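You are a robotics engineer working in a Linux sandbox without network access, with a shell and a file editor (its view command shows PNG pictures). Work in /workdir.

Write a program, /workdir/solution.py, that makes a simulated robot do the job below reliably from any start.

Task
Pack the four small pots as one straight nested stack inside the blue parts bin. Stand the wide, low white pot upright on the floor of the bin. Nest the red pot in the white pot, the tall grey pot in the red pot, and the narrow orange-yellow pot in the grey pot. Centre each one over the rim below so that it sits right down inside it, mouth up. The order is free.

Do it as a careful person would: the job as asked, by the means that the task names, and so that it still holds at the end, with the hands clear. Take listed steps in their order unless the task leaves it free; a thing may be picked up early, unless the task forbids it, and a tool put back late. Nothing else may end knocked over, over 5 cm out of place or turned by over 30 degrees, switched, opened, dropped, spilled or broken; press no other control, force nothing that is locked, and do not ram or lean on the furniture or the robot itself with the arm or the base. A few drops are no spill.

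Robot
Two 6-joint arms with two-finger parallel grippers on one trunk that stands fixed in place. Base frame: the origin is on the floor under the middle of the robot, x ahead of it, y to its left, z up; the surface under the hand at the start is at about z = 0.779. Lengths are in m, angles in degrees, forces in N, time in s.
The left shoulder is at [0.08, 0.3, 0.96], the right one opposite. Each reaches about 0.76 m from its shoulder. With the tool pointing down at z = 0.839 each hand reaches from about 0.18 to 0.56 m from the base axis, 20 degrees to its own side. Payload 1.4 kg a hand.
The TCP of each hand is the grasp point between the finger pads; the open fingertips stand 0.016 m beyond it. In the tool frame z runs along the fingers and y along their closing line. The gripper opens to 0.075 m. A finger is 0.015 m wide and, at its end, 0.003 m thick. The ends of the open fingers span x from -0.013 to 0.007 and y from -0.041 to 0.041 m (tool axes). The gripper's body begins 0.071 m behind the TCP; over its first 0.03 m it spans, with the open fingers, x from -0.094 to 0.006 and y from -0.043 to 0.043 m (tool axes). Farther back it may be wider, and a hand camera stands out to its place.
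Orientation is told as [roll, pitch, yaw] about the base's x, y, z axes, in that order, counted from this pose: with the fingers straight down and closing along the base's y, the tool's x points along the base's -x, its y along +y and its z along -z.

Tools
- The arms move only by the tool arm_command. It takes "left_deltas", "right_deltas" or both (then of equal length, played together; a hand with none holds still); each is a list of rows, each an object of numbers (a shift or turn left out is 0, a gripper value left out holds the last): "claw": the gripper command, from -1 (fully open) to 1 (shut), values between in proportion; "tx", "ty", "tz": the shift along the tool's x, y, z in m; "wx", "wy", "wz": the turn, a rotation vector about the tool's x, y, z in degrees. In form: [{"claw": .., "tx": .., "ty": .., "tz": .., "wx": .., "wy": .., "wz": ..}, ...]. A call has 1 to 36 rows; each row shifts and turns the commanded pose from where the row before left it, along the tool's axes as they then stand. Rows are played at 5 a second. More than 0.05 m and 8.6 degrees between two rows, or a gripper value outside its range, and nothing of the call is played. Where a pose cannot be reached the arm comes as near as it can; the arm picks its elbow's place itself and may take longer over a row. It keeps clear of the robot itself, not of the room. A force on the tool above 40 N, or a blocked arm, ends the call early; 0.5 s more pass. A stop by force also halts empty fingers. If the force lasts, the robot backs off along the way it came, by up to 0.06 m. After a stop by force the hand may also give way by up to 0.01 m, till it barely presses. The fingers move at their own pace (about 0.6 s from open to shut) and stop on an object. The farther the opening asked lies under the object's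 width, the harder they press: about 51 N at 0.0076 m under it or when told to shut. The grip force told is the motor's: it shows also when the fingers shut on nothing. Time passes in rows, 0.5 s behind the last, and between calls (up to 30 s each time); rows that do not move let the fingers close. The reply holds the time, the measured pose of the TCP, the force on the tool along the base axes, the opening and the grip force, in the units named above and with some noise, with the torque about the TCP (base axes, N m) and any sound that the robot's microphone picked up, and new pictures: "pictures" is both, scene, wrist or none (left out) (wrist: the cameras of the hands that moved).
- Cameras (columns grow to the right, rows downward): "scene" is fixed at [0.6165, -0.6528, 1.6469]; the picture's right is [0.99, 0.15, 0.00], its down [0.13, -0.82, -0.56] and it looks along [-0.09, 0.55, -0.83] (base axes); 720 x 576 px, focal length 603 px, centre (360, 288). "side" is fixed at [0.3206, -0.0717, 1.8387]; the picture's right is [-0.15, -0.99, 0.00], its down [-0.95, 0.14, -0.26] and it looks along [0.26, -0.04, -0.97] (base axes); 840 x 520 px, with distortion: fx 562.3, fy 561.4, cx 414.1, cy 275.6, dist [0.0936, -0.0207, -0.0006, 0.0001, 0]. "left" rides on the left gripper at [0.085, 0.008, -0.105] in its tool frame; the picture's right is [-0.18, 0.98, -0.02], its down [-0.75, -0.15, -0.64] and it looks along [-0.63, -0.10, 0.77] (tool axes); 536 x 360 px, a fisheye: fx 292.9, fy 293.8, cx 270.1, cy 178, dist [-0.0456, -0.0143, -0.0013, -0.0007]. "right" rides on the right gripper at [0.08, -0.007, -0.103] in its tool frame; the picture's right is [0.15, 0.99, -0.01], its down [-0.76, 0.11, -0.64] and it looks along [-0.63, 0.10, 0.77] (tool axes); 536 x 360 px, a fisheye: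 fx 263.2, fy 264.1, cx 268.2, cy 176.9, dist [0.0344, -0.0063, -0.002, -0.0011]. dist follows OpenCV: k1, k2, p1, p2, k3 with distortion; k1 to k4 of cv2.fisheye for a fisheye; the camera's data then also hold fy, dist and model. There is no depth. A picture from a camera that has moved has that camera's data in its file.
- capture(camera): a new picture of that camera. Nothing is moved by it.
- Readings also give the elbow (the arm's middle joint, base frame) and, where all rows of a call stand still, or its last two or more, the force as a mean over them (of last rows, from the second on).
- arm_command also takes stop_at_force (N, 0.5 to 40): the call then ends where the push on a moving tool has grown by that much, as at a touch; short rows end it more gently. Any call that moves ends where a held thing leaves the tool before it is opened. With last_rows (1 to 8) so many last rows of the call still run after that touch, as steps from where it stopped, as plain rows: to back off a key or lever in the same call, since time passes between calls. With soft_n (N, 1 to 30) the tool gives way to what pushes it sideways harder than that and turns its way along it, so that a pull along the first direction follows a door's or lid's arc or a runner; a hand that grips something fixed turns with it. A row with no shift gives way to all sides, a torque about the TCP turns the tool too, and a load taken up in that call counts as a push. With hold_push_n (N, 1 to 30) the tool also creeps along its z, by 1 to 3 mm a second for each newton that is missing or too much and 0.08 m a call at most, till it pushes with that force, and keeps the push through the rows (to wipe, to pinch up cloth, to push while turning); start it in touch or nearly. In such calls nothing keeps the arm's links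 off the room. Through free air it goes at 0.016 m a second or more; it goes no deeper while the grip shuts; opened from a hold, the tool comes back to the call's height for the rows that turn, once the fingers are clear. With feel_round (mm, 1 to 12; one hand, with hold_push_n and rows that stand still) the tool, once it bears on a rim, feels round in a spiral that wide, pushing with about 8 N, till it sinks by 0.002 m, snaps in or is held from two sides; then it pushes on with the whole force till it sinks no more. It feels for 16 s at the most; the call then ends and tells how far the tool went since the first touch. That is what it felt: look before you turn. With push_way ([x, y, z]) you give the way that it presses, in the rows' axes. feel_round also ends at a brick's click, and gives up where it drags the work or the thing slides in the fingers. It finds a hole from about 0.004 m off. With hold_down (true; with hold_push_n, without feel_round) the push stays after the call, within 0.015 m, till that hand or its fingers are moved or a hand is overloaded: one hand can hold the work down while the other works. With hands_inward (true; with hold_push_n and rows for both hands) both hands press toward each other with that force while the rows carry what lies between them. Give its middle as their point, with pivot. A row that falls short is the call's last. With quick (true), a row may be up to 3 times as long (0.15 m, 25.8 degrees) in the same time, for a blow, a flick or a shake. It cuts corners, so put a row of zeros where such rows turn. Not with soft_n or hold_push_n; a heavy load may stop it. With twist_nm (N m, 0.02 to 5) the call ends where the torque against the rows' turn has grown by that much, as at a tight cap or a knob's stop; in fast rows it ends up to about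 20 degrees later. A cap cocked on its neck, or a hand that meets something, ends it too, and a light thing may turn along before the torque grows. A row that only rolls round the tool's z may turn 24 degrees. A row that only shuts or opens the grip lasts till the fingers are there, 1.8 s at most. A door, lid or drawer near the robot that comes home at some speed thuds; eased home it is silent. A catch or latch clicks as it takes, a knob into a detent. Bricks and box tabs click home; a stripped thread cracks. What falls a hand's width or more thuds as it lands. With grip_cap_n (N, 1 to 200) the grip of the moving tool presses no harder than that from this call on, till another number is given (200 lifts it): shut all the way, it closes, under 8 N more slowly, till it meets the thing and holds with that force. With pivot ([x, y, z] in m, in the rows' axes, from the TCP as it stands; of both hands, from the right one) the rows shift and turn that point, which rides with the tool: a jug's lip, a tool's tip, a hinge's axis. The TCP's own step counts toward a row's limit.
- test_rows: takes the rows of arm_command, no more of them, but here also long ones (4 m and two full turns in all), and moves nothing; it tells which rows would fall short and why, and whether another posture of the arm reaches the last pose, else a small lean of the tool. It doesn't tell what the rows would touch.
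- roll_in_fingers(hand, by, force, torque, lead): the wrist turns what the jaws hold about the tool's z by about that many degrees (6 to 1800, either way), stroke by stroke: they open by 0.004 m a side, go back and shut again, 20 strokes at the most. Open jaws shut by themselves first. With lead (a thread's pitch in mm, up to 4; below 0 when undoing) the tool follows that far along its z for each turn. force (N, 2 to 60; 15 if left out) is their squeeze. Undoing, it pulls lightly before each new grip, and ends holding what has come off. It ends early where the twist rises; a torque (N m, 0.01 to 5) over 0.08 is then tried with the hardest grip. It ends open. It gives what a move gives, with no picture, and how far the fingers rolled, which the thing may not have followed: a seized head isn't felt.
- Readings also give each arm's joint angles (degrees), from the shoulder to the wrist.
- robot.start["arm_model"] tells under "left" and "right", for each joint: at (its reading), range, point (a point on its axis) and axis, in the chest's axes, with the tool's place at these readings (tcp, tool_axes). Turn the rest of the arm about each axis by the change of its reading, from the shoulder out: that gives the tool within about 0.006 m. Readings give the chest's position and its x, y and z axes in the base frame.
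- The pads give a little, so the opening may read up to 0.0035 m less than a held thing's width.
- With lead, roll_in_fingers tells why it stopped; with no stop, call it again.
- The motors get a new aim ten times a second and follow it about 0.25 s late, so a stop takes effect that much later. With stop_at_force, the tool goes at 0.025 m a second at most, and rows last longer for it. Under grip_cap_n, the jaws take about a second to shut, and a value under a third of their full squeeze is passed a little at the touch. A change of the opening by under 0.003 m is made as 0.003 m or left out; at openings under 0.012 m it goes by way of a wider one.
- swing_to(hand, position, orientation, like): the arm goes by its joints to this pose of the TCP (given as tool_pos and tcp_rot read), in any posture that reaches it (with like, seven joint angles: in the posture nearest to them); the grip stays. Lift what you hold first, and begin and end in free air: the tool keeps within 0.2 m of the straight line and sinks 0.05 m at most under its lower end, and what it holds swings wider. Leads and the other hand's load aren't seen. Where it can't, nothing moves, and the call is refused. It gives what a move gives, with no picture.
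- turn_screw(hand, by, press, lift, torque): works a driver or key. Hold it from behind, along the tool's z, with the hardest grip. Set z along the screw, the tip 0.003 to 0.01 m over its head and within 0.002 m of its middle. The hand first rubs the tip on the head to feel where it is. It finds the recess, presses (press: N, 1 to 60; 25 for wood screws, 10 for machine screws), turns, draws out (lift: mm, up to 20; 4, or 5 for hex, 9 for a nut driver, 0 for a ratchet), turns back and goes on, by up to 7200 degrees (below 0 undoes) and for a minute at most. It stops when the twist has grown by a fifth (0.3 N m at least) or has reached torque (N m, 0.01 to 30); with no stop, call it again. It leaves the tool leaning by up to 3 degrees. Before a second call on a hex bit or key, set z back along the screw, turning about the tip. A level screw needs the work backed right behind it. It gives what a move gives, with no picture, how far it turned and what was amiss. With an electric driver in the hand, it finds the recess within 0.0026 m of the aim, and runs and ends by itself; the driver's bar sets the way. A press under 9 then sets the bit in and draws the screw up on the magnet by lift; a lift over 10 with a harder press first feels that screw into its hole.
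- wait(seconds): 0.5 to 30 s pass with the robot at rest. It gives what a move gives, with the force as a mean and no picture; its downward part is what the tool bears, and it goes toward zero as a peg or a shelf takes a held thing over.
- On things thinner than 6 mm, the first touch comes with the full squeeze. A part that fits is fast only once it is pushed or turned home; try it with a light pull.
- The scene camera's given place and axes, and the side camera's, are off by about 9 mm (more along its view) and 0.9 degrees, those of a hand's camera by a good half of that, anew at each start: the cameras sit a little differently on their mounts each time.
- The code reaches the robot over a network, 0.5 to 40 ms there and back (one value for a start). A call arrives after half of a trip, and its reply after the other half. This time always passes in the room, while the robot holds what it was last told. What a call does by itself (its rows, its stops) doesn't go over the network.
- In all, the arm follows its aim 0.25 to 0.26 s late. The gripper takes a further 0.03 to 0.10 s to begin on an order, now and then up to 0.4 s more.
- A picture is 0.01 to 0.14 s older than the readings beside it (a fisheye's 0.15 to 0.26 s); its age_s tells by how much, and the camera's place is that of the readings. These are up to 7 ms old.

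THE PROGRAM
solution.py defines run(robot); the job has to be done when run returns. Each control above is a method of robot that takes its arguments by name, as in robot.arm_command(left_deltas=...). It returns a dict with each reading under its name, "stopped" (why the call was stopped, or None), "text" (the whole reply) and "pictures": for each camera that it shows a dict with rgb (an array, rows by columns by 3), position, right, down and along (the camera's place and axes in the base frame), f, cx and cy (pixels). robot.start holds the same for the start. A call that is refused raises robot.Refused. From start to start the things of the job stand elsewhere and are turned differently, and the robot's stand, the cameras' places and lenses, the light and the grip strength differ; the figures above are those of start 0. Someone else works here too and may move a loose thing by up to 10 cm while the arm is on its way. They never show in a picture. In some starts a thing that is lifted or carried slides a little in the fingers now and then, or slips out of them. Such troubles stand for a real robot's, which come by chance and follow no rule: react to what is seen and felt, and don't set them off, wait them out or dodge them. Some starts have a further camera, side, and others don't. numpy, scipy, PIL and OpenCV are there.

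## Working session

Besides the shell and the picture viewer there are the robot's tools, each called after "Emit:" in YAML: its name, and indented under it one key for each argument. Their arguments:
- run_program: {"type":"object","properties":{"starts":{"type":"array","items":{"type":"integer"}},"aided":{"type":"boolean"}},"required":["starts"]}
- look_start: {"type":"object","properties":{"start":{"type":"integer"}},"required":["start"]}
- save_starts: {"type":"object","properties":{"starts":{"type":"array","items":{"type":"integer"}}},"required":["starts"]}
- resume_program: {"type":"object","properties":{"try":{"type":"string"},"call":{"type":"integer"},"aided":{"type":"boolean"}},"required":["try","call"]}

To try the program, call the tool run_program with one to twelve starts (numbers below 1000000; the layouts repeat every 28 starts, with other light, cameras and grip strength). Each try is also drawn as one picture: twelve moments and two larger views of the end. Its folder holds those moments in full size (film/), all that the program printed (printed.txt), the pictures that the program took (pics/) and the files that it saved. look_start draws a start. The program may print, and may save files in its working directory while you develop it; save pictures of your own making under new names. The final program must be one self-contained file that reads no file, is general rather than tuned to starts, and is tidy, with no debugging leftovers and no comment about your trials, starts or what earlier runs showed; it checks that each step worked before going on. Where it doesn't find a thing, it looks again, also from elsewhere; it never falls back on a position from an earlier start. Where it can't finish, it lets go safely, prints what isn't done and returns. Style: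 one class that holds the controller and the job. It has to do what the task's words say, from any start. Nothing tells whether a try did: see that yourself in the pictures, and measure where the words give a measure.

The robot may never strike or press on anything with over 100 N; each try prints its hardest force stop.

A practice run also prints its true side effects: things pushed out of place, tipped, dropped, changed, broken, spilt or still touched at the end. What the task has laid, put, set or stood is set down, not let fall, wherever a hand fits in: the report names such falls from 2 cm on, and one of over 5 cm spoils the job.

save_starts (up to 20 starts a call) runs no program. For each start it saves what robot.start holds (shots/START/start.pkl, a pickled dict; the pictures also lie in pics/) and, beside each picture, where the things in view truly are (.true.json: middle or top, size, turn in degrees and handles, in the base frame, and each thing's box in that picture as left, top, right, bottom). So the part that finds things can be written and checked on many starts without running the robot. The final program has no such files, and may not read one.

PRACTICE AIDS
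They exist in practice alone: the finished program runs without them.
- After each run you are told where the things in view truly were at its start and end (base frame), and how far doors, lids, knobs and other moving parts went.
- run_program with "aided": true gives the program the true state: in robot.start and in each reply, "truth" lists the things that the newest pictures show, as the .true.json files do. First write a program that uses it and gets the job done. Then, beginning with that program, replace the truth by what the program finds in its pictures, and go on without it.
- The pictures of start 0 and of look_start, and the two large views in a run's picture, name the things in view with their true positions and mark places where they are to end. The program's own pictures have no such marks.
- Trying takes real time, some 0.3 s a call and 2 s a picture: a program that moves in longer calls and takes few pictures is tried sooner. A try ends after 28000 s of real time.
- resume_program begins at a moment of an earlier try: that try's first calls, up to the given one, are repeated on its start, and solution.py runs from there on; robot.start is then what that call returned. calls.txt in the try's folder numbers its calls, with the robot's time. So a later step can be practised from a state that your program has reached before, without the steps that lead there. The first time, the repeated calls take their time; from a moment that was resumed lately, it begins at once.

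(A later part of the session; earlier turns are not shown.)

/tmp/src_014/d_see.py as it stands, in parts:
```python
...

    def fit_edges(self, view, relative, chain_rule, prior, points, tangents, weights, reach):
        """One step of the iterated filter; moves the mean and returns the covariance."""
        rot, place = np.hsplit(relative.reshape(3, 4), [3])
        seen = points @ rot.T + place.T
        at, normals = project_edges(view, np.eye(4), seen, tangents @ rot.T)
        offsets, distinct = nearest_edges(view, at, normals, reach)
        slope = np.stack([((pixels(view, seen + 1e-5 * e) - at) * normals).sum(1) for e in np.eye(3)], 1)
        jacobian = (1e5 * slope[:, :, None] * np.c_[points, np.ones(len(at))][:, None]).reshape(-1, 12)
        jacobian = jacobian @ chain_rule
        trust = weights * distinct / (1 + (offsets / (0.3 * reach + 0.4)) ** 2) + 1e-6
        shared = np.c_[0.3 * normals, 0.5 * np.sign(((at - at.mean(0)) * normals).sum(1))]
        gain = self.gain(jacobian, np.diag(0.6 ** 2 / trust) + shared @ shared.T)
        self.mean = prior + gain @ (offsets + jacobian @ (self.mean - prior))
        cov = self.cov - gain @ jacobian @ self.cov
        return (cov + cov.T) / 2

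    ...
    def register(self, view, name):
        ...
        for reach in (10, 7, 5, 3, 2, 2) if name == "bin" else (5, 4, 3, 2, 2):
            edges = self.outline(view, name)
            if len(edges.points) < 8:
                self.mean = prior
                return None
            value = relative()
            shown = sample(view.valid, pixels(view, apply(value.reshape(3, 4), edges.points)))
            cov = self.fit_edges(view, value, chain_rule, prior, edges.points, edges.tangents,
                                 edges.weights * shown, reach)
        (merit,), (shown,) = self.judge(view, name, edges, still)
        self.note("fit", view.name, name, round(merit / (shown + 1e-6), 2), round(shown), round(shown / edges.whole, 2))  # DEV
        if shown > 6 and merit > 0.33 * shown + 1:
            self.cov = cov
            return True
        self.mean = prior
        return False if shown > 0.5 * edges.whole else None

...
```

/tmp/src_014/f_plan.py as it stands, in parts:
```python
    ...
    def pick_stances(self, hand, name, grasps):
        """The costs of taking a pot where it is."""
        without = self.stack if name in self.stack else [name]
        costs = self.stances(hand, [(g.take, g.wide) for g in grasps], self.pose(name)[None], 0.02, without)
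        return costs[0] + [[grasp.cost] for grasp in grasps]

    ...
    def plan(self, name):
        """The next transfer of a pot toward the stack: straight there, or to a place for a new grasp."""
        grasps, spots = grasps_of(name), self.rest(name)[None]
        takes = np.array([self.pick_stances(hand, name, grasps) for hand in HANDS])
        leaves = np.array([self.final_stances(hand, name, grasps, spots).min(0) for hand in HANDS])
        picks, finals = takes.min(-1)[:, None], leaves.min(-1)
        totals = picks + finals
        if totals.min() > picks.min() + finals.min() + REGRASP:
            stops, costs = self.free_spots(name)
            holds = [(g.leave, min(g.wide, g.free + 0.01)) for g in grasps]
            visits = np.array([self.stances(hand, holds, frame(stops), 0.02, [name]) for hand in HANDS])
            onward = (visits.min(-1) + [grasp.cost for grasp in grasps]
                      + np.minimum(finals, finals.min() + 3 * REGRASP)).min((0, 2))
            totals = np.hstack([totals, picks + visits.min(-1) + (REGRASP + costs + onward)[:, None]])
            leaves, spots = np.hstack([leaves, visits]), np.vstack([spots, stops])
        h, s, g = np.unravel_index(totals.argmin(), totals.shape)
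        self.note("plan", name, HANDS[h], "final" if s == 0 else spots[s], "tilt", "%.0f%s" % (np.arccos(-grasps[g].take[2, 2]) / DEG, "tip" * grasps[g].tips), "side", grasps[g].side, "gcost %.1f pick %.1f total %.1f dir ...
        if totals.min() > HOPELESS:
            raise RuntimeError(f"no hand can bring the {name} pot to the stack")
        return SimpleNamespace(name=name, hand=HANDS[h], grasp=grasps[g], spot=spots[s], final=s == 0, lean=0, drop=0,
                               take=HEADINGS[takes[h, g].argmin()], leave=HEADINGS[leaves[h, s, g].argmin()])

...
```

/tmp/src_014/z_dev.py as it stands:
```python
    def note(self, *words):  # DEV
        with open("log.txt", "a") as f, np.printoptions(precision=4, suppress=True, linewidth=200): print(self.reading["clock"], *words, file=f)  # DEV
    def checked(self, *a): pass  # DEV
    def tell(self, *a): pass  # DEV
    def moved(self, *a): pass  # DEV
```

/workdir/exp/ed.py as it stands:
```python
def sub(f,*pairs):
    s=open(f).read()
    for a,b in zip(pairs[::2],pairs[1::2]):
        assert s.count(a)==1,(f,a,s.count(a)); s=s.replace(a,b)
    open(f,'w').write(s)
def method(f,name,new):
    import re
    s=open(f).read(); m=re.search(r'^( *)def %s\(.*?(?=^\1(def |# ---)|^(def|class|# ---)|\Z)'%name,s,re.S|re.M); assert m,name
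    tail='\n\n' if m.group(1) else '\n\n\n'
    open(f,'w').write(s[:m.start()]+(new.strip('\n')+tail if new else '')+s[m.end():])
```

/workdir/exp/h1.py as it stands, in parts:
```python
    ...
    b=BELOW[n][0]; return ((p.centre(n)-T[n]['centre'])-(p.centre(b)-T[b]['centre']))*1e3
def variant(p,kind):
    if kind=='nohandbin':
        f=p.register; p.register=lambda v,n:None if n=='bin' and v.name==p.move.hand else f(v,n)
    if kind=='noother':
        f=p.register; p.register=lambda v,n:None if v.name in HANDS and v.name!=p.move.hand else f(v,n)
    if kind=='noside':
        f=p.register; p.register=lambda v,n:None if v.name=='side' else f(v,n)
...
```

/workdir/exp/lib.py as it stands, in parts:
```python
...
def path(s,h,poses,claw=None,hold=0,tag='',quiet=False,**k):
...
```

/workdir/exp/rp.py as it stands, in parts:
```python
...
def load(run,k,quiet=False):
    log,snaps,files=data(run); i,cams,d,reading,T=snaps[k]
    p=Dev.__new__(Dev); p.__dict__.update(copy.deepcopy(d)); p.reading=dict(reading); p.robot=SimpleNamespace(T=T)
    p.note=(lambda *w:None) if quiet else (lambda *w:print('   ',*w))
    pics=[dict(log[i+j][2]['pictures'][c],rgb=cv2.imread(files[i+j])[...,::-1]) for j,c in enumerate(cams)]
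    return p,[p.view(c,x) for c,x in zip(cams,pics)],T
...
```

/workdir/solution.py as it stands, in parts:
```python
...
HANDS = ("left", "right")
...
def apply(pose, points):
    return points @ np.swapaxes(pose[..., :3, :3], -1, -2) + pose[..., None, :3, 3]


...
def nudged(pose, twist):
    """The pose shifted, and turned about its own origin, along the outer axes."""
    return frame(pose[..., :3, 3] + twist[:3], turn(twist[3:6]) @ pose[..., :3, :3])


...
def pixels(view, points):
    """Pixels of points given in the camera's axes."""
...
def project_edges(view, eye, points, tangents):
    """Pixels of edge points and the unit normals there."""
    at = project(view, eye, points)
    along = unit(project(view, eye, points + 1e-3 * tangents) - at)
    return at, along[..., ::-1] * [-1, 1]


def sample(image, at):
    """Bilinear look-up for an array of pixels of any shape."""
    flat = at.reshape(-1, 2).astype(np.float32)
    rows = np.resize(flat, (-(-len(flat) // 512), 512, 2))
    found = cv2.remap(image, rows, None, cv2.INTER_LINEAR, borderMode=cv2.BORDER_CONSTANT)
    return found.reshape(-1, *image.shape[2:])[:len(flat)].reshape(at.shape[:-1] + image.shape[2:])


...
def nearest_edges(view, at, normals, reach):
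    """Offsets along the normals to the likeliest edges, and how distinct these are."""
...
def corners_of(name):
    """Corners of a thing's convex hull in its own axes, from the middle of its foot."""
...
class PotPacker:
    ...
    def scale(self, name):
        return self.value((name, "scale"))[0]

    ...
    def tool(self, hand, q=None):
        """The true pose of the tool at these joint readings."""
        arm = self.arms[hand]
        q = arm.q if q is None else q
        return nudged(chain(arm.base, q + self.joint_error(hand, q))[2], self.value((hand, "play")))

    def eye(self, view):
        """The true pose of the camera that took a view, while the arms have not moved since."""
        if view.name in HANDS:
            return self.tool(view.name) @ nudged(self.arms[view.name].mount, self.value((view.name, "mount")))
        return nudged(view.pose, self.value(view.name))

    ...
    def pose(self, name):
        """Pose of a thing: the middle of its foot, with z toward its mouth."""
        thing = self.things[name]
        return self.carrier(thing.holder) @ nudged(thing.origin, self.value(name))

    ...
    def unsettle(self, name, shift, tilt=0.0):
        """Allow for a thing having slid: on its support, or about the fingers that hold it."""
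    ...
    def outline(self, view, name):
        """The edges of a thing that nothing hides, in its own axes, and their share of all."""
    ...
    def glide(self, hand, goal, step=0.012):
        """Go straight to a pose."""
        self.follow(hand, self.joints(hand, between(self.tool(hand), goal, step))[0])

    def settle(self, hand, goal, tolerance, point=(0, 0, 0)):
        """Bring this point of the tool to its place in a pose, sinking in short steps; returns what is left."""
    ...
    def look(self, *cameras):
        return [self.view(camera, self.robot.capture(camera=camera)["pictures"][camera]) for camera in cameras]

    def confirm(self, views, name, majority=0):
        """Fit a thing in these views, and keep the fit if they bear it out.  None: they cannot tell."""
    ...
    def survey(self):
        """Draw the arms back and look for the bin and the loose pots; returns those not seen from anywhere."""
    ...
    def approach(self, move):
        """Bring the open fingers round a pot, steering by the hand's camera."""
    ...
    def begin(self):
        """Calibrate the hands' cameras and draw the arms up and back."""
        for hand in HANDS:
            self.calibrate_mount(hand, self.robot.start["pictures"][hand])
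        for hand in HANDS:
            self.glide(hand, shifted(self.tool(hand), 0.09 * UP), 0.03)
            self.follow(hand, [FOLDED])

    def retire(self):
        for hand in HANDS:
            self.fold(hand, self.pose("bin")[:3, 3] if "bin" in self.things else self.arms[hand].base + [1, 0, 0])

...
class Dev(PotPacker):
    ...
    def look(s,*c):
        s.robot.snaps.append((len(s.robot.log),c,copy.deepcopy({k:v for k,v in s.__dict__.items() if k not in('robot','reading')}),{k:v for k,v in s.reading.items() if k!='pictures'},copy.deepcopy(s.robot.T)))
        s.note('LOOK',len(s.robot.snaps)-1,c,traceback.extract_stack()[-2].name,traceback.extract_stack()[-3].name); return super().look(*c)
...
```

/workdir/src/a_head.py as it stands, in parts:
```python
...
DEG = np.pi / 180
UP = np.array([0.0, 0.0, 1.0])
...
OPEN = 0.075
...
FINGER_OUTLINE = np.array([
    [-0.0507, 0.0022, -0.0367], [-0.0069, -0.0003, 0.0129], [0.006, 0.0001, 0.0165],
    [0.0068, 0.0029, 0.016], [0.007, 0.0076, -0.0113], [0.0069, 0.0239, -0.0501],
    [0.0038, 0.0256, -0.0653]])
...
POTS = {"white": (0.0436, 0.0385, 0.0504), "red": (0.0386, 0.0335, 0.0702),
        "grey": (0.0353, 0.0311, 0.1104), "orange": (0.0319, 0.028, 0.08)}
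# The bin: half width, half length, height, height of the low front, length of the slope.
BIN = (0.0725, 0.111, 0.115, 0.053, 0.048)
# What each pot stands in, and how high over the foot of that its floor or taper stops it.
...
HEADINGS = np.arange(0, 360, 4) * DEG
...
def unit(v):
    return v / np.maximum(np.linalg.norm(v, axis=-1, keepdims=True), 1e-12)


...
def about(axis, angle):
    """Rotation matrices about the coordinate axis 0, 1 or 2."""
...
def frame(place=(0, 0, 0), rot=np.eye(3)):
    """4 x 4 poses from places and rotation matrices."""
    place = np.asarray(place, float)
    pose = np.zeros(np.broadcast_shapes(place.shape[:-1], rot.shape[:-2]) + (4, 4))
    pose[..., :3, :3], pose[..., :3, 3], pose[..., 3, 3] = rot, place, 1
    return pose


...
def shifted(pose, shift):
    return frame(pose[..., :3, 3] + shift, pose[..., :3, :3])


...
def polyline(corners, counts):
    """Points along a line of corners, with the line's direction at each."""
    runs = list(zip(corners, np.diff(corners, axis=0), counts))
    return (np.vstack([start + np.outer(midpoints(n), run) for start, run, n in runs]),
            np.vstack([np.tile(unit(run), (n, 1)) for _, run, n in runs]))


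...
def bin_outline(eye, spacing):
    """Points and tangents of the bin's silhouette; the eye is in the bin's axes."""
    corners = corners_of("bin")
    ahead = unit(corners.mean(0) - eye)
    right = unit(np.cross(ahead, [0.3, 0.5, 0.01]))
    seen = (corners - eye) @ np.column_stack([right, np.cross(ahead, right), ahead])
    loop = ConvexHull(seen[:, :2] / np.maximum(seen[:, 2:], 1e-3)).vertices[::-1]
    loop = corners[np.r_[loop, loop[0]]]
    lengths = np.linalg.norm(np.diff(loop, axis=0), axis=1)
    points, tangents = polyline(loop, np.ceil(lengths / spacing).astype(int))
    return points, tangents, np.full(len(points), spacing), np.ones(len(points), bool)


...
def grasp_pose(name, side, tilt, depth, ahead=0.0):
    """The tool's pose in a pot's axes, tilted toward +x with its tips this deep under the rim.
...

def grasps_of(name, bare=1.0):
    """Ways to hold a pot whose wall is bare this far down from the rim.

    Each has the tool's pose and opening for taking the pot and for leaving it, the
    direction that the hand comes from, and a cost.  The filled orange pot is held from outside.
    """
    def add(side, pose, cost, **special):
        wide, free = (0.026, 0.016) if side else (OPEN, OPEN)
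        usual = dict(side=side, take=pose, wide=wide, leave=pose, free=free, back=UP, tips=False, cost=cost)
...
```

View /workdir/v/a.png

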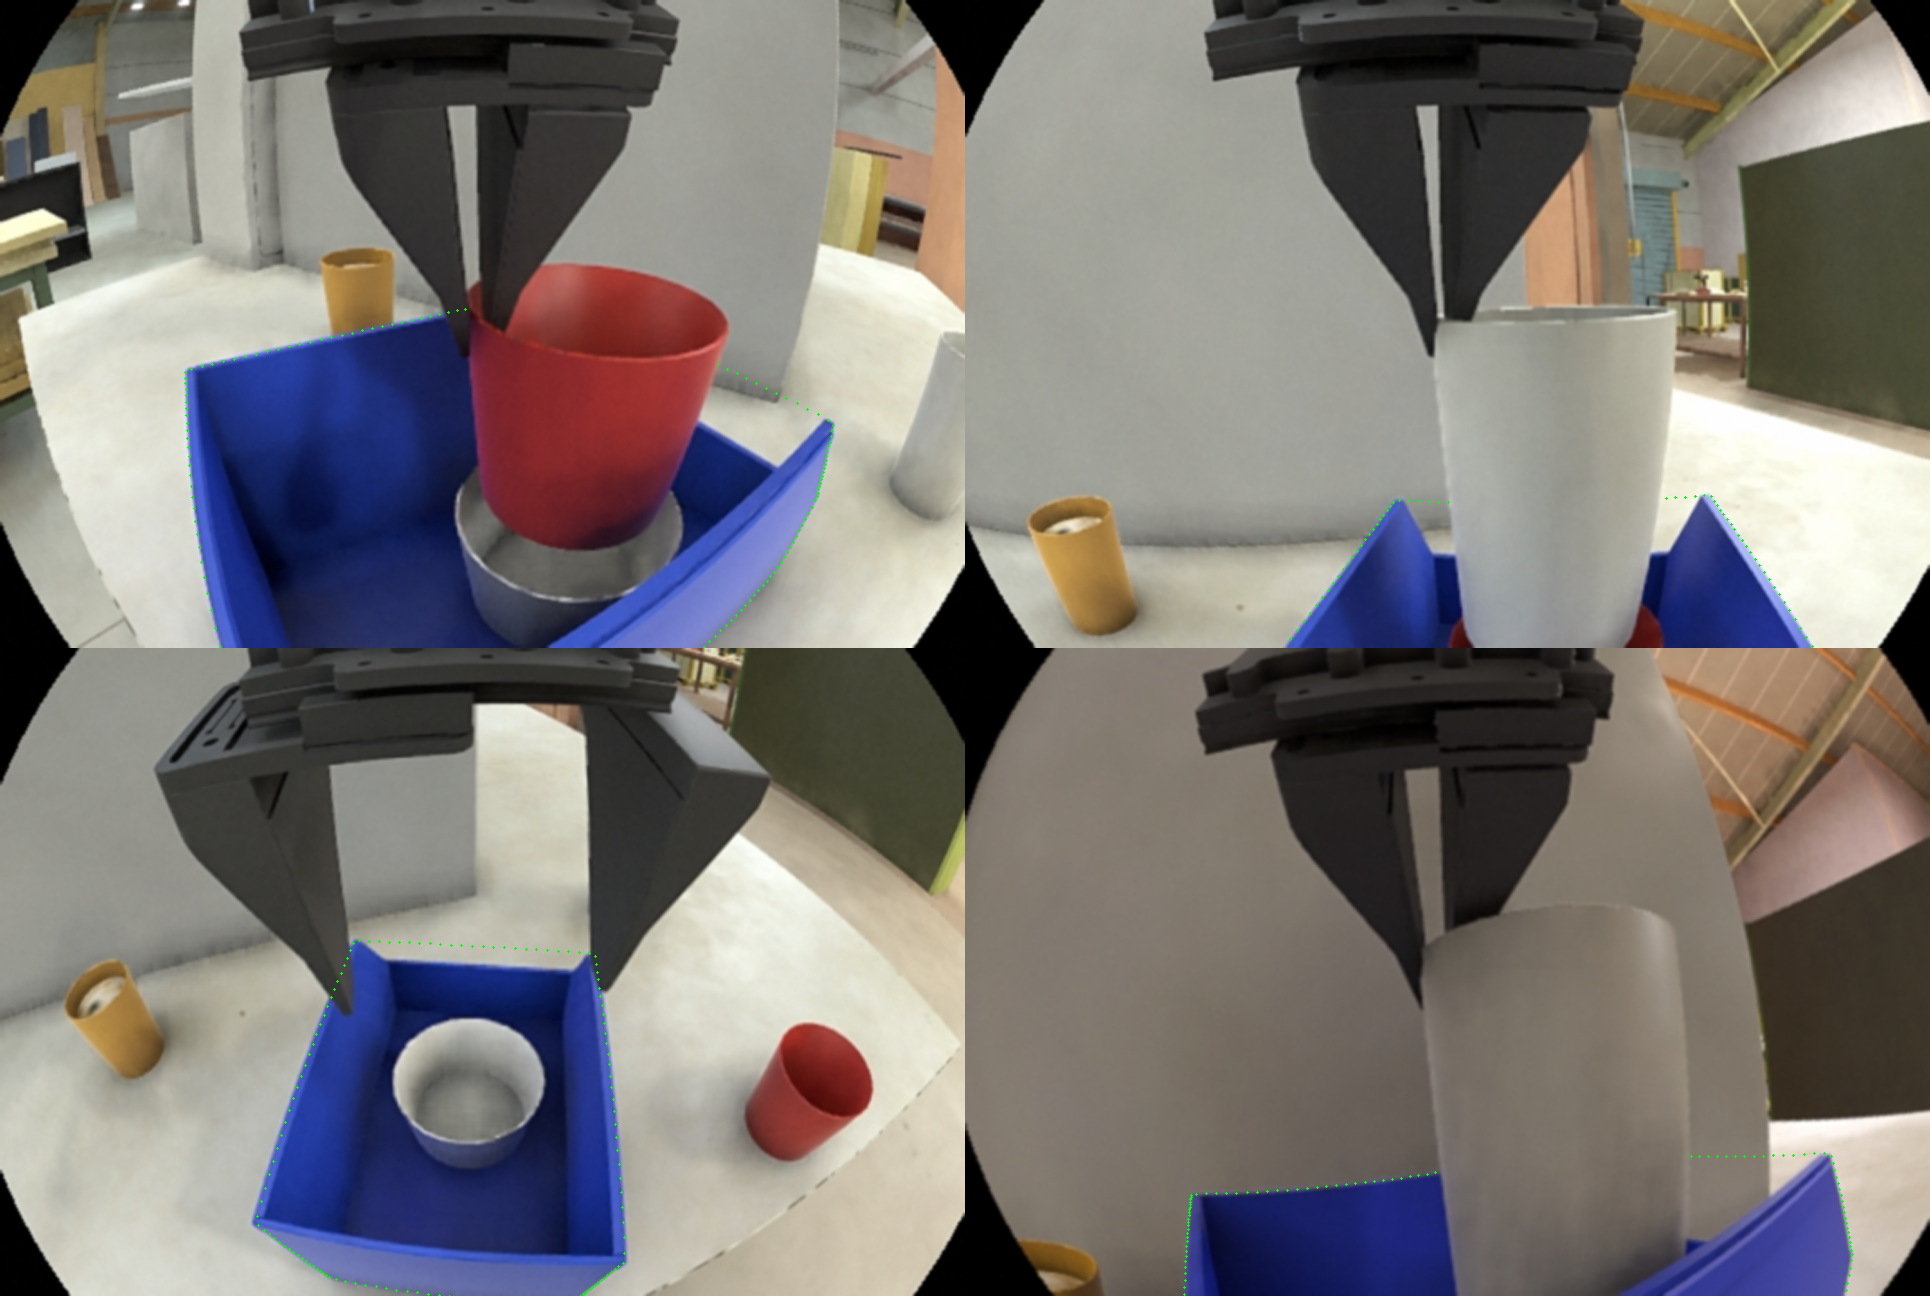

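```bash
cd /workdir && export OMP_NUM_THREADS=1 && cat > exp/b3.py <<'E'
import sys; sys.path[:0]=['exp']
from rp import *
import solution
def corners(a):
    wt,lt,h,wf,lf,ff,wfr,lfr,hfr,sl=a   # top half w, back top y, height, foot half w, back foot y, front foot y, front top half w, front top y, front h, slope top y
    side=((wf,lf,0),(wt,lt,h),(wt,sl,h),(wfr,lfr,hfr),(wf,ff,0))
    return np.array([[s*x,y,z] for s in(-1,1) for x,y,z in side])
V=[]
for d in sorted(glob.glob('runs/014_*')):
    run=d[5:]; L=[l.split() for l in open(d+'/log.txt') if 'LOOK' in l]
    for l in [l for l in L if 'inspect' in l][:1]+[l for l in L if 'stand' in l][:2]+[l for l in L if 'enter' in l][:8:2]:
        p,views,T=load(run,int(l[2]),True); p.unsettle('bin',.001); p.confirm(views,'bin')
        for v in views:
            if v.name not in HANDS and 'inspect' not in l: continue
            s=T['bin']['size'][1]/.223; rel=np.linalg.inv(p.eye(v))@p.pose('bin'); rel[:3,3]*=s/p.scale('bin')
            e=p.outline(v,'bin')
            if len(e.points)<30: continue
            C=corners_of('bin'); W=np.zeros((len(e.points),10)); keep=np.zeros(len(W),bool)
            for i,j in itertools.combinations(range(10),2):
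                if (i,j)==(2,7): continue
                t=(e.points-C[i])@(C[j]-C[i])/np.sum((C[j]-C[i])**2); on=np.linalg.norm(C[i]+t[:,None]*(C[j]-C[i])-e.points,axis=1)<1e-6
                W[on,i]=1-t[on]; W[on,j]=t[on]; keep|=on
            keep&=sample(v.valid,pixels(v,apply(rel,s*e.points)))>.9
            if keep.sum()>30:
                V.append([SimpleNamespace(image=v.image.astype(np.uint8),dist=v.dist,fisheye=v.fisheye,focal=v.focal,centre=v.centre),rel,s,W[keep],e.tangents[keep]])
    print(run,T['bin']['size'],np.array(T['bin']['size'])/s,len(V),flush=True)
a=np.array([.0725,.111,.115,.0725,.111,-.111,.0725,-.111,.053,-.063])
for it,reach in enumerate((5,5,4,3,3,2,2,2)):
    H=np.eye(10)*1e2; g=np.zeros(10); rs=[]
    for item in V:
        v,rel,s,W,tg=item; u=v.image; v.image=u.astype(np.float32)
        for inner in range(2):
            f=lambda x,b:pixels(v,apply(nudged(rel,x),s*W@corners(b)))
            at,nr=project_edges(v,np.eye(4),apply(rel,s*W@corners(a)),tg@rel[:3,:3].T); off,dis=nearest_edges(v,at,nr,reach); w=dis/(1+(off/(.3*reach+.4))**2)
            Jp=np.stack([((f(1e-6*e,a)-at)*nr).sum(1)/1e-6 for e in np.eye(6)],1); A=Jp.T*w@Jp+np.diag([1/.01**2]*3+[1/.03**2]*3)
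            if inner:
                Js=np.stack([((f(np.zeros(6),a+1e-6*e)-at)*nr).sum(1)/1e-6 for e in np.eye(10)],1); B=Js.T*w@Jp
                H+=Js.T*w@Js-B@np.linalg.solve(A,B.T); g+=Js.T@(w*off)-B@np.linalg.solve(A,Jp.T@(w*off)); rs.append(np.sqrt((w*off**2).sum()/w.sum()))
            rel=item[1]=nudged(rel,np.linalg.solve(A,Jp.T@(w*off)))
        v.image=u
    for k,val in((1,.1115),(7,-.1115)): H[k,k]+=1e12; g[k]+=1e12*(val-a[k])
    a=a+np.linalg.solve(H,g); print(reach,np.median(rs).round(3),(a*1e3).round(1))
print((np.sqrt(np.diag(np.linalg.inv(H)))*1e3).round(2))
E
time python3 exp/b3.py
```

```text
014_start14 [0.146, 0.224, 0.117] [0.145 0.223 0.116] 13
014_start15 [0.147, 0.225, 0.118] [0.146 0.223 0.117] 27
014_start17 [0.148, 0.228, 0.119] [0.145 0.223 0.116] 41
014_start20 [0.144, 0.22, 0.115] [0.146 0.223 0.117] 53
014_start23 [0.146, 0.224, 0.117] [0.145 0.223 0.116] 67
014_start24 [0.148, 0.227, 0.119] [0.145 0.223 0.117] 79
014_start25 [0.141, 0.216, 0.113] [0.146 0.223 0.117] 91
014_start26 [0.147, 0.226, 0.118] [0.145 0.223 0.116] 104
014_start27 [0.143, 0.22, 0.115] [0.145 0.223 0.117] 118
014_start32 [0.149, 0.228, 0.119] [0.146 0.223 0.116] 132
014_start47 [0.15, 0.23, 0.12] [0.145 0.223 0.116] 146
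014_start48 [0.144, 0.22, 0.115] [0.146 0.223 0.117] 159
5 0.341 [  72.9  111.5  115.3   72.4  111.3 -110.5   72.  -111.5   53.3  -62.6]
5 0.332 [  72.9  111.5  115.2   72.3  111.3 -110.2   71.9 -111.5   53.3  -62.5]
4 0.311 [  72.9  111.5  115.2   72.3  111.4 -110.1   71.8 -111.5   53.2  -62.5]
3 0.285 [  72.8  111.5  115.2   72.3  111.4 -109.9   71.7 -111.5   53.2  -62.5]
3 0.281 [  72.8  111.5  115.2   72.3  111.4 -109.9   71.7 -111.5   53.2  -62.5]
2 0.245 [  72.8  111.5  115.3   72.3  111.5 -110.    71.7 -111.5   53.4  -62.6]
2 0.241 [  72.7  111.5  115.4   72.3  111.5 -110.1   71.8 -111.5   53.5  -62.7]
2 0.236 [  72.7  111.5  115.4   72.3  111.5 -110.1   71.8 -111.5   53.5  -62.7]
[0.11 0.   0.19 0.1  0.17 0.15 0.14 0.   0.27 0.18]
real	0m53.567s
user	0m52.976s
sys	0m0.570s
```

```bash
cd /workdir && export OMP_NUM_THREADS=1 && python3 - <<'E'
import sys; sys.path[:0]=['exp']
from ed import *
sub('src/a_head.py','BIN = (0.0725, 0.111, 0.115, 0.053, 0.048)','BIN = (0.0725, 0.1112, 0.1154, 0.0535, 0.0485)',
'''    loop = corners[np.r_[loop, loop[0]]]
    lengths = np.linalg.norm(np.diff(loop, axis=0), axis=1)
    points, tangents = polyline(loop, np.ceil(lengths / spacing).astype(int))
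''','''    open_front = (loop % 5 == 2) & (np.roll(loop, -1) % 5 == 2)
    loop = corners[np.r_[loop, loop[0]]]
    lengths = np.linalg.norm(np.diff(loop, axis=0), axis=1) * ~open_front
    points, tangents = polyline(loop, np.ceil(lengths / spacing).astype(int))
''')
sub('src/d_see.py','''        shared = np.c_[0.3 * normals, 0.5 * np.sign(((at - at.mean(0)) * normals).sum(1))]
''','''        # All edges of a fit share the errors of the picture and of the thing's shape.
        shared = np.c_[0.3 * normals, 0.5 * np.sign(((at - at.mean(0)) * normals).sum(1)), slack * 1e5 * slope]
''','points, tangents, weights, reach):','points, tangents, weights, reach, slack=0.0):',
'edges.weights * shown, reach)','edges.weights * shown, reach, self.SL[name == "bin"])')
sub('src/z_dev.py','    def tell(','    SL = (0, 0)  # DEV\n    def tell(')
sub('exp/h1.py',"def variant(p,kind):\n","def variant(p,kind):\n    if kind[0]=='s': p.SL=[float(x)*1e-3 for x in kind[1:].split('/')]\n")
E
sh build.sh; K=base,s0/1,s0/2,s0.3/1.5,s0/4
(python3 exp/h1.py $K runs/014_start{14,15,20,24,32,26} > /tmp/a.txt &  python3 exp/h1.py $K runs/014_start{17,23,25,27,47,48} > /tmp/b.txt; wait); paste <(grep "^(" /tmp/a.txt) <(grep "^(" /tmp/b.txt); grep -h "start[12]5\|start20" /tmp/a.txt /tmp/b.txt
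```

```text
('base', 'grey') 6 [1.15 1.74 2.28] 4.0	('base', 'grey') 7 [0.93 1.03 2.26] 2.3
('base', 'orange') 4 [1.78 0.57 1.32] 3.0	('base', 'orange') 6 [1.21 1.1  1.61] 2.2
('base', 'red') 6 [0.85 1.29 1.26] 2.5	('base', 'red') 6 [1.18 1.48 1.77] 3.1
('s0.3/1.5', 'grey') 6 [1.04 1.65 2.09] 3.8	('s0.3/1.5', 'grey') 7 [0.6  1.06 1.83] 2.2
('s0.3/1.5', 'orange') 4 [1.85 0.56 1.32] 3.1	('s0.3/1.5', 'orange') 6 [1.04 0.74 1.53] 1.8
('s0.3/1.5', 'red') 6 [1.03 1.89 1.09] 3.6	('s0.3/1.5', 'red') 6 [1.26 1.03 1.12] 2.1
('s0/1', 'grey') 6 [0.97 1.65 2.19] 3.8	('s0/1', 'grey') 7 [0.56 0.88 1.99] 2.1
('s0/1', 'orange') 4 [1.82 0.55 1.32] 3.0	('s0/1', 'orange') 6 [1.12 0.7  1.57] 1.7
('s0/1', 'red') 6 [1.   1.43 1.32] 3.0	('s0/1', 'red') 6 [1.14 1.19 1.21] 2.2
('s0/2', 'grey') 6 [0.92 1.6  1.89] 3.7	('s0/2', 'grey') 7 [0.61 1.02 1.77] 2.4
('s0/2', 'orange') 4 [1.81 0.54 1.33] 3.0	('s0/2', 'orange') 6 [1.03 0.82 1.56] 1.7
('s0/2', 'red') 6 [1.07 1.25 1.33] 2.9	('s0/2', 'red') 6 [1.28 0.91 1.02] 2.0
('s0/4', 'grey') 6 [1.18 2.4  1.82] 5.9	('s0/4', 'grey') 7 [0.67 0.93 1.67] 2.2
('s0/4', 'orange') 4 [1.83 0.54 1.34] 3.1	('s0/4', 'orange') 6 [1.07 0.78 1.65] 1.7
('s0/4', 'red') 6 [1.21 1.34 1.53] 2.9	('s0/4', 'red') 6 [1.09 0.92 1.2 ] 1.9
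014_start15 [11, 12] red | base [ 1.   2.3 -1. ] | s0/1 [ 1.3  2.7 -1.2] | s0/2 [ 1.3  2.6 -0.8] | s0.3/1.5 [ 1.1  2.3 -0.8] | s0/4 [ 1.3  2.6 -0.8]
014_start15 [25, 26, 27, 28] grey | base [-2.4 -3.2 -0.9] | s0/1 [-2.1 -3.2 -1. ] | s0/2 [-1.8 -3.3 -1.3] | s0.3/1.5 [-2.2 -3.1 -1.1] | s0/4 [-2.3 -5.4  2.6]
014_start15 [35, 36] orange | base [-0.2 -0.5  0. ] | s0/1 [-0.3 -0.4  0.1] | s0/2 [-0.2 -0.3  0.1] | s0.3/1.5 [-0.1 -0.4  0.1] | s0/4 [-0.1 -0.3  0.1]
014_start20 [17, 18, 19] red | base [ 0.9  0.2 -2.5] | s0/1 [ 0.6 -0.1 -1.4] | s0/2 [-0.7 -0.6 -0.2] | s0.3/1.5 [-0.6 -3.5 -1.6] | s0/4 [-1.  -0.7 -0.1]
014_start20 [32, 33, 34, 35] grey | base [-1.   2.  -4.1] | s0/1 [-0.3  1.6 -3.8] | s0/2 [ 0.7  0.4 -2.7] | s0.3/1.5 [-0.3  1.4 -3.7] | s0/4 [ 1.  -1.  -1.1]
014_start20 [42, 43] orange | base [-2.9  1.  -2.1] | s0/1 [-2.9  1.  -2.1] | s0/2 [-2.9  1.  -2.1] | s0.3/1.5 [-2.9  1.  -2.1] | s0/4 [-2.9  1.  -2.1]
014_start25 [11, 12] red | base [ 1.4  2.7 -2.2] | s0/1 [ 1.1  1.9 -1.2] | s0/2 [ 1.2  1.6 -0.6] | s0.3/1.5 [ 1.2  1.7 -1. ] | s0/4 [ 1.   1.5 -0.5]
014_start25 [19, 20] grey | base [ 1.9 -1.4  1.2] | s0/1 [ 0.2 -0.5 -1.4] | s0/2 [ 0.3 -0.7 -1.3] | s0.3/1.5 [ 0.2 -1.4 -0.5] | s0/4 [ 0.  -0.9 -1.3]
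014_start25 [28, 29] grey | base [ 0.5 -0.3 -2.7] | s0/1 [ 0.5 -0.2 -2.7] | s0/2 [ 0.6 -0.4 -2.4] | s0.3/1.5 [ 0.6 -0.2 -2.5] | s0/4 [ 0.7 -0.5 -2.1]
014_start25 [36, 37] orange | base [ 1.5 -1.  -0.7] | s0/1 [ 1.4 -0.8 -0.5] | s0/2 [ 1.4 -0.8 -0.3] | s0.3/1.5 [ 1.5 -0.9 -0.4] | s0/4 [ 1.4 -0.8 -0.3]
```

```bash
cd /workdir && export OMP_NUM_THREADS=1 && python3 - <<'E'
import sys; sys.path[:0]=['exp']
from ed import *
sub('src/d_see.py','self.SL[name == "bin"])','0.002 * (name == "bin"))')
sub('src/z_dev.py','    SL = (0, 0)  # DEV\n','')
method('src/a_head.py','grasps_of','''
def grasp_of(side, pose, cost, **special):
    """A way to hold a pot: the tool's pose and opening for taking it and for leaving it,
    the direction that the hand comes from, whether the pot tips as it is taken, and a cost."""
    wide, free = (0.026, 0.016) if side else (OPEN, OPEN)
    usual = dict(side=side, take=pose, wide=wide, leave=pose, free=free, back=UP, tips=False, cost=cost)
    return SimpleNamespace(**{**usual, **special})


def near_wall_grasps(name):
    """Grasps of the wall that faces the arm: they reach farthest, but tip the pot."""
    grasps, (rim, _, height) = [], POTS[name]
    for side, lean in itertools.product((1, -1), np.array([40, 48, 55, 61, 66]) * DEG):
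        pose = grasp_pose(name, side, 0, 0.014)
        wide = 0.014 + 0.014 * np.tan(lean)
        hinge = frame([0, side * (rim - 0.002), height])
        take = hinge @ frame(rot=about(0, -side * lean)) @ np.linalg.inv(hinge) @ pose
        grasps.append(grasp_of(side, pose, 5 + (lean / (50 * DEG)) ** 4, tips=True, wide=wide, back=-take[:3, 2],
                               take=take @ frame([0, side * (wide / 2 - 0.006), 0])))
    return grasps


def grasps_of(name, bare=1.0):
    """Ways to hold a pot whose wall is bare this far down from the rim.

    The empty pots are pinched by the wall; the filled orange one is held from outside.
    """
    grasps = [] if name == "orange" else near_wall_grasps(name)
    for tilt in np.array([0, 12, 22, 30, 37, 43, 48, 53, 57, 61, 65, 69, 72, 75, 77]) * DEG:
        steep = (tilt / (55 * DEG)) ** 4
        if name == "orange":
            # The flatter the hand, the higher its camera keeps it; fingers far short of the middle squeeze the pot out.
            depth = min(0.014 if tilt < 76 * DEG else 0.011, bare)
            for short in np.arange(0, 0.017, 0.004) if tilt > 63 * DEG else (0,):
                grasps.append(grasp_of(0, grasp_pose(name, 0, tilt, depth, -short), steep + (short / 0.006) ** 3))
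        elif tilt < 70 * DEG:
            depth = min(0.016 if name == "white" else 0.019, 0.034 / np.tan(tilt + 1e-6), bare)
            grasps += [grasp_of(side, grasp_pose(name, side, tilt, depth), steep) for side in (1, -1)]
    return grasps
''')
sub('src/f_plan.py','"side", grasps[g].side, "gcost','"side", grasps[g].side, "tipx %.0f" % (apply(grasps[g].take, FINGER_OUTLINE)[2, 0] * 1e3), "gcost')
E
sh build.sh; python3 exp/t2.py 0 4 16 24 26 27 21 | grep "start\|orange"; cat >> solution.py <<'E'

def experiment(s):
    s.begin(); name='orange'
    for deep,rise,step in((.004,.005,.003),(.007,.008,.003),(.005,.006,.0012)):
        s.survey(); grasps=[g for g in near_wall_grasps(name) if abs(np.arccos(-g.take[2,2])/DEG-58)<4]
        takes=np.array([s.pick_stances(h,name,grasps) for h in HANDS]); h,g,k=np.unravel_index(takes.argmin(),takes.shape)
        m=SimpleNamespace(name=name,hand=HANDS[h],grasp=grasps[g],take=HEADINGS[k]); s.approach(m)
        way=unit((s.arms[m.hand].base-s.pose(name)[:3,3])*[1,1,0]); p0=shifted(s.pose(name)@frame(rot=about(2,m.take))@m.grasp.take,-deep*UP)
        s.settle(m.hand,p0,.002); s.look('scene',m.hand); c0=np.array(s.robot.T[name]['centre']); out=[]
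        for i in (.5,1):
            s.glide(m.hand,shifted(p0,(way*0.04+rise*UP)*i),step); s.look('scene',m.hand); o=s.robot.T[name]
            out.append(('moved %.0f'%((o['centre']-c0)@way*1e3),o['tilt'],'dz %.1f'%((s.tool(m.hand)-p0)[2,3]*1e3)))
        s.glide(m.hand,shifted(s.tool(m.hand),0.03*UP),0.004); s.look('scene',m.hand); o=s.robot.T[name]; print(deep,rise,step,'cost %.1f'%takes.min(),out,'END %.0f'%((o['centre']-c0)@way*1e3),o['tilt'])
    s.retire()
Dev.run=experiment
E
```

```text
start 0
    plan orange right final tilt 75 side 0 tipx 4 gcost 3.8 pick 8.1 total 8.2 direct 8.2
start 4
    plan orange left final tilt 77 side 0 tipx 4 gcost 4.1 pick 9.1 total 9.3 direct 9.3
start 16
    plan orange left final tilt 77 side 0 tipx 0 gcost 6.2 pick 14.8 total 15.7 direct 15.7
start 24
    plan orange left final tilt 77 side 0 tipx 0 gcost 6.2 pick 11.6 total 11.7 direct 11.7
start 26
    plan orange left final tilt 77 side 0 tipx -4 gcost 11.8 pick 18.7 total 18.9 direct 18.9
start 27
    plan orange left final tilt 72 side 0 tipx 4 gcost 3.2 pick 4.9 total 5.1 direct 5.1
start 21
    plan orange left final tilt 69 side 0 tipx 4 gcost 2.8 pick 4.2 total 4.3 direct 4.3
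```

Emit:
run_program:
  starts: [0,16,24,4,21,27]
  aided: true

```text
start 0: the program ran to its end; ended at 121 s after 90 calls; force stops 0; side effects: none; picture: runs/017_start0/film.png
truly, at the start (base frame, m): oil pot middle [0.509, -0.004, 0.804], turned -132.0 degrees; tote top [0.533, -0.211, 0.783], turned -87.0 degrees; spare pot middle [0.678, -0.433, 0.814], turned 179.0 degrees; brush jar middle [0.741, -0.26, 0.834], turned 27.0 degrees; resin pot middle [0.762, -0.014, 0.819], turned -175.0 degrees; parts bin middle [0.533, -0.211, 0.837], turned -87.0 degrees
truly, at the end (base frame, m): oil pot middle [0.509, -0.004, 0.804], turned -132.0 degrees; tote top [0.533, -0.211, 0.783], turned -87.0 degrees; spare pot middle [0.678, -0.433, 0.814], turned 179.0 degrees; brush jar middle [0.741, -0.26, 0.834], turned 27.0 degrees; resin pot middle [0.664, -0.067, 0.819], turned 178.0 degrees; parts bin middle [0.533, -0.211, 0.837], turned -87.0 degrees
0.004 0.005 0.003 cost 8.2 [('moved 12', 11, 'dz -0.1'), ('moved 38', 0, 'dz 1.6')] END 38 0
0.007 0.008 0.003 cost 8.0 [('moved 12', 14, 'dz 0.6'), ('moved 37', 0, 'dz 5.1')] END 37 0
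0.005 0.006 0.0012 cost 7.5 [('moved 13', 8, 'dz 0.0'), ('moved 37', 0, 'dz 2.9')] END 37 0

start 16: the program ran to its end; ended at 124 s after 89 calls; force stops 0; side effects: none; picture: runs/017_start16/film.png
truly, at the start (base frame, m): oil pot middle [0.689, 0.126, 0.807], turned 43.0 degrees; tote top [0.622, -0.168, 0.786], turned 59.0 degrees; spare pot middle [0.527, -0.392, 0.817], turned -127.0 degrees; brush jar middle [0.664, -0.335, 0.837], turned 40.0 degrees; resin pot middle [0.808, 0.108, 0.822], turned 50.0 degrees; parts bin middle [0.622, -0.168, 0.838], turned 59.0 degrees
truly, at the end (base frame, m): oil pot middle [0.64, 0.117, 0.807], turned 65.0 degrees; tote top [0.622, -0.168, 0.786], turned 59.0 degrees; spare pot middle [0.527, -0.392, 0.817], turned -127.0 degrees; brush jar middle [0.664, -0.335, 0.837], turned 40.0 degrees; resin pot middle [0.712, 0.138, 0.822], turned 67.0 degrees; parts bin middle [0.622, -0.168, 0.838], turned 59.0 degrees
0.004 0.005 0.003 cost 10.1 [('moved 13', 10, 'dz -0.7'), ('moved 35', 0, 'dz 2.3')] END 35 0
0.007 0.008 0.003 cost 11.7 [('moved 15', 1, 'dz 2.8'), ('moved 37', 0, 'dz 4.7')] END 37 0
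0.005 0.006 0.0012 cost 10.3 [('moved 14', 7, 'dz 1.1'), ('moved 24', 18, 'dz 0.6')] END 26 0

start 24: the program ran to its end; ended at 118 s after 85 calls; force stops 0; side effects: none; picture: runs/017_start24/film.png
truly, at the start (base frame, m): oil pot middle [0.588, 0.357, 0.813], turned -10.0 degrees; tote top [0.578, 0.019, 0.791], turned -95.0 degrees; spare pot middle [0.521, -0.165, 0.823], turned -130.0 degrees; brush jar middle [0.752, -0.093, 0.843], turned 101.0 degrees; resin pot middle [0.815, 0.155, 0.828], turned -76.0 degrees; parts bin middle [0.578, 0.019, 0.847], turned -95.0 degrees
truly, at the end (base frame, m): oil pot middle [0.588, 0.357, 0.813], turned -10.0 degrees; tote top [0.578, 0.019, 0.791], turned -95.0 degrees; spare pot middle [0.521, -0.165, 0.823], turned -130.0 degrees; brush jar middle [0.752, -0.093, 0.843], turned 101.0 degrees; resin pot middle [0.732, 0.182, 0.828], turned -60.0 degrees; parts bin middle [0.578, 0.019, 0.847], turned -95.0 degrees
0.004 0.005 0.003 cost 10.2 [('moved 20', 0, 'dz -0.4'), ('moved 41', 0, 'dz 0.8')] END 41 0
0.007 0.008 0.003 cost 7.8 [('moved 11', 15, 'dz 0.1'), ('moved 16', 19, 'dz 5.3')] END 5 0
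0.005 0.006 0.0012 cost 7.7 [('moved 18', 4, 'dz -0.3'), ('moved 39', 0, 'dz 2.0')] END 39 0

start 4: the program ran to its end; ended at 121 s after 88 calls; force stops 0; side effects: none; picture: runs/017_start4/film.png
truly, at the start (base frame, m): oil pot middle [0.626, 0.318, 0.81], turned -144.0 degrees; tote top [0.589, -0.043, 0.788], turned 136.0 degrees; spare pot middle [0.618, -0.325, 0.82], turned -18.0 degrees; brush jar middle [0.777, -0.242, 0.839], turned -95.0 degrees; resin pot middle [0.818, 0.212, 0.824], turned -155.0 degrees; parts bin middle [0.589, -0.043, 0.844], turned 136.0 degrees
truly, at the end (base frame, m): oil pot middle [0.626, 0.318, 0.81], turned -144.0 degrees; tote top [0.589, -0.043, 0.788], turned 136.0 degrees; spare pot middle [0.618, -0.325, 0.82], turned -18.0 degrees; brush jar middle [0.777, -0.242, 0.839], turned -95.0 degrees; resin pot middle [0.755, 0.207, 0.824], turned -177.0 degrees; parts bin middle [0.589, -0.043, 0.844], turned 136.0 degrees
0.004 0.005 0.003 cost 9.3 [('moved 12', 11, 'dz -1.6'), ('moved 24', 18, 'dz -0.0')] END 34 0
0.007 0.008 0.003 cost 7.9 [('moved 13', 16, 'dz -0.8'), ('moved 19', 22, 'dz 3.3')] END -10 0
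0.005 0.006 0.0012 cost 7.8 [('moved 13', 10, 'dz -0.6'), ('moved 37', 0, 'dz 3.0')] END 37 0

start 21: the program ran to its end; ended at 117 s after 86 calls; force stops 0; side effects: none; picture: runs/017_start21/film.png
truly, at the start (base frame, m): oil pot middle [0.704, 0.337, 0.805], turned -39.0 degrees; tote top [0.549, -0.007, 0.784], turned -11.0 degrees; spare pot middle [0.75, -0.283, 0.815], turned -135.0 degrees; brush jar middle [0.763, -0.159, 0.835], turned 95.0 degrees; resin pot middle [0.791, 0.198, 0.82], turned 5.0 degrees; parts bin middle [0.549, -0.007, 0.837], turned -11.0 degrees
truly, at the end (base frame, m): oil pot middle [0.704, 0.337, 0.805], turned -39.0 degrees; tote top [0.549, -0.007, 0.784], turned -11.0 degrees; spare pot middle [0.75, -0.283, 0.815], turned -135.0 degrees; brush jar middle [0.763, -0.159, 0.835], turned 95.0 degrees; resin pot middle [0.792, 0.192, 0.82], turned 28.0 degrees; parts bin middle [0.549, -0.007, 0.837], turned -11.0 degrees
0.004 0.005 0.003 cost 7.8 [('moved 13', 15, 'dz -3.5'), ('moved 20', 22, 'dz -0.3')] END -0 0
0.007 0.008 0.003 cost 7.8 [('moved 13', 18, 'dz -1.9'), ('moved 20', 25, 'dz 2.0')] END -5 0
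0.005 0.006 0.0012 cost 7.8 [('moved 12', 15, 'dz -1.8'), ('moved 3', 0, 'dz 1.3')] END 3 0

start 27: the program ran to its end; ended at 123 s after 88 calls; force stops 0; side effects: none; picture: runs/017_start27/film.png
truly, at the start (base frame, m): oil pot middle [0.613, 0.186, 0.803], turned 77.0 degrees; tote top [0.615, 0.003, 0.782], turned -70.0 degrees; spare pot middle [0.658, -0.278, 0.813], turned -138.0 degrees; brush jar middle [0.772, -0.164, 0.833], turned 164.0 degrees; resin pot middle [0.807, 0.306, 0.818], turned -45.0 degrees; parts bin middle [0.615, 0.003, 0.835], turned -70.0 degrees
truly, at the end (base frame, m): oil pot middle [0.613, 0.186, 0.803], turned 77.0 degrees; tote top [0.615, 0.003, 0.782], turned -70.0 degrees; spare pot middle [0.658, -0.278, 0.813], turned -138.0 degrees; brush jar middle [0.772, -0.164, 0.833], turned 164.0 degrees; resin pot middle [0.772, 0.3, 0.818], turned -54.0 degrees
0.004 0.005 0.003 cost 7.8 [('moved 11', 15, 'dz -2.4'), ('moved 17', 22, 'dz 0.4')] END 2 0
0.007 0.008 0.003 cost 7.8 [('moved 11', 15, 'dz 1.5'), ('moved 19', 24, 'dz 1.8')] END -2 0
0.005 0.006 0.0012 cost 7.8 [('moved 14', 9, 'dz -0.2'), ('moved 36', 0, 'dz 3.1')] END 36 0
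```

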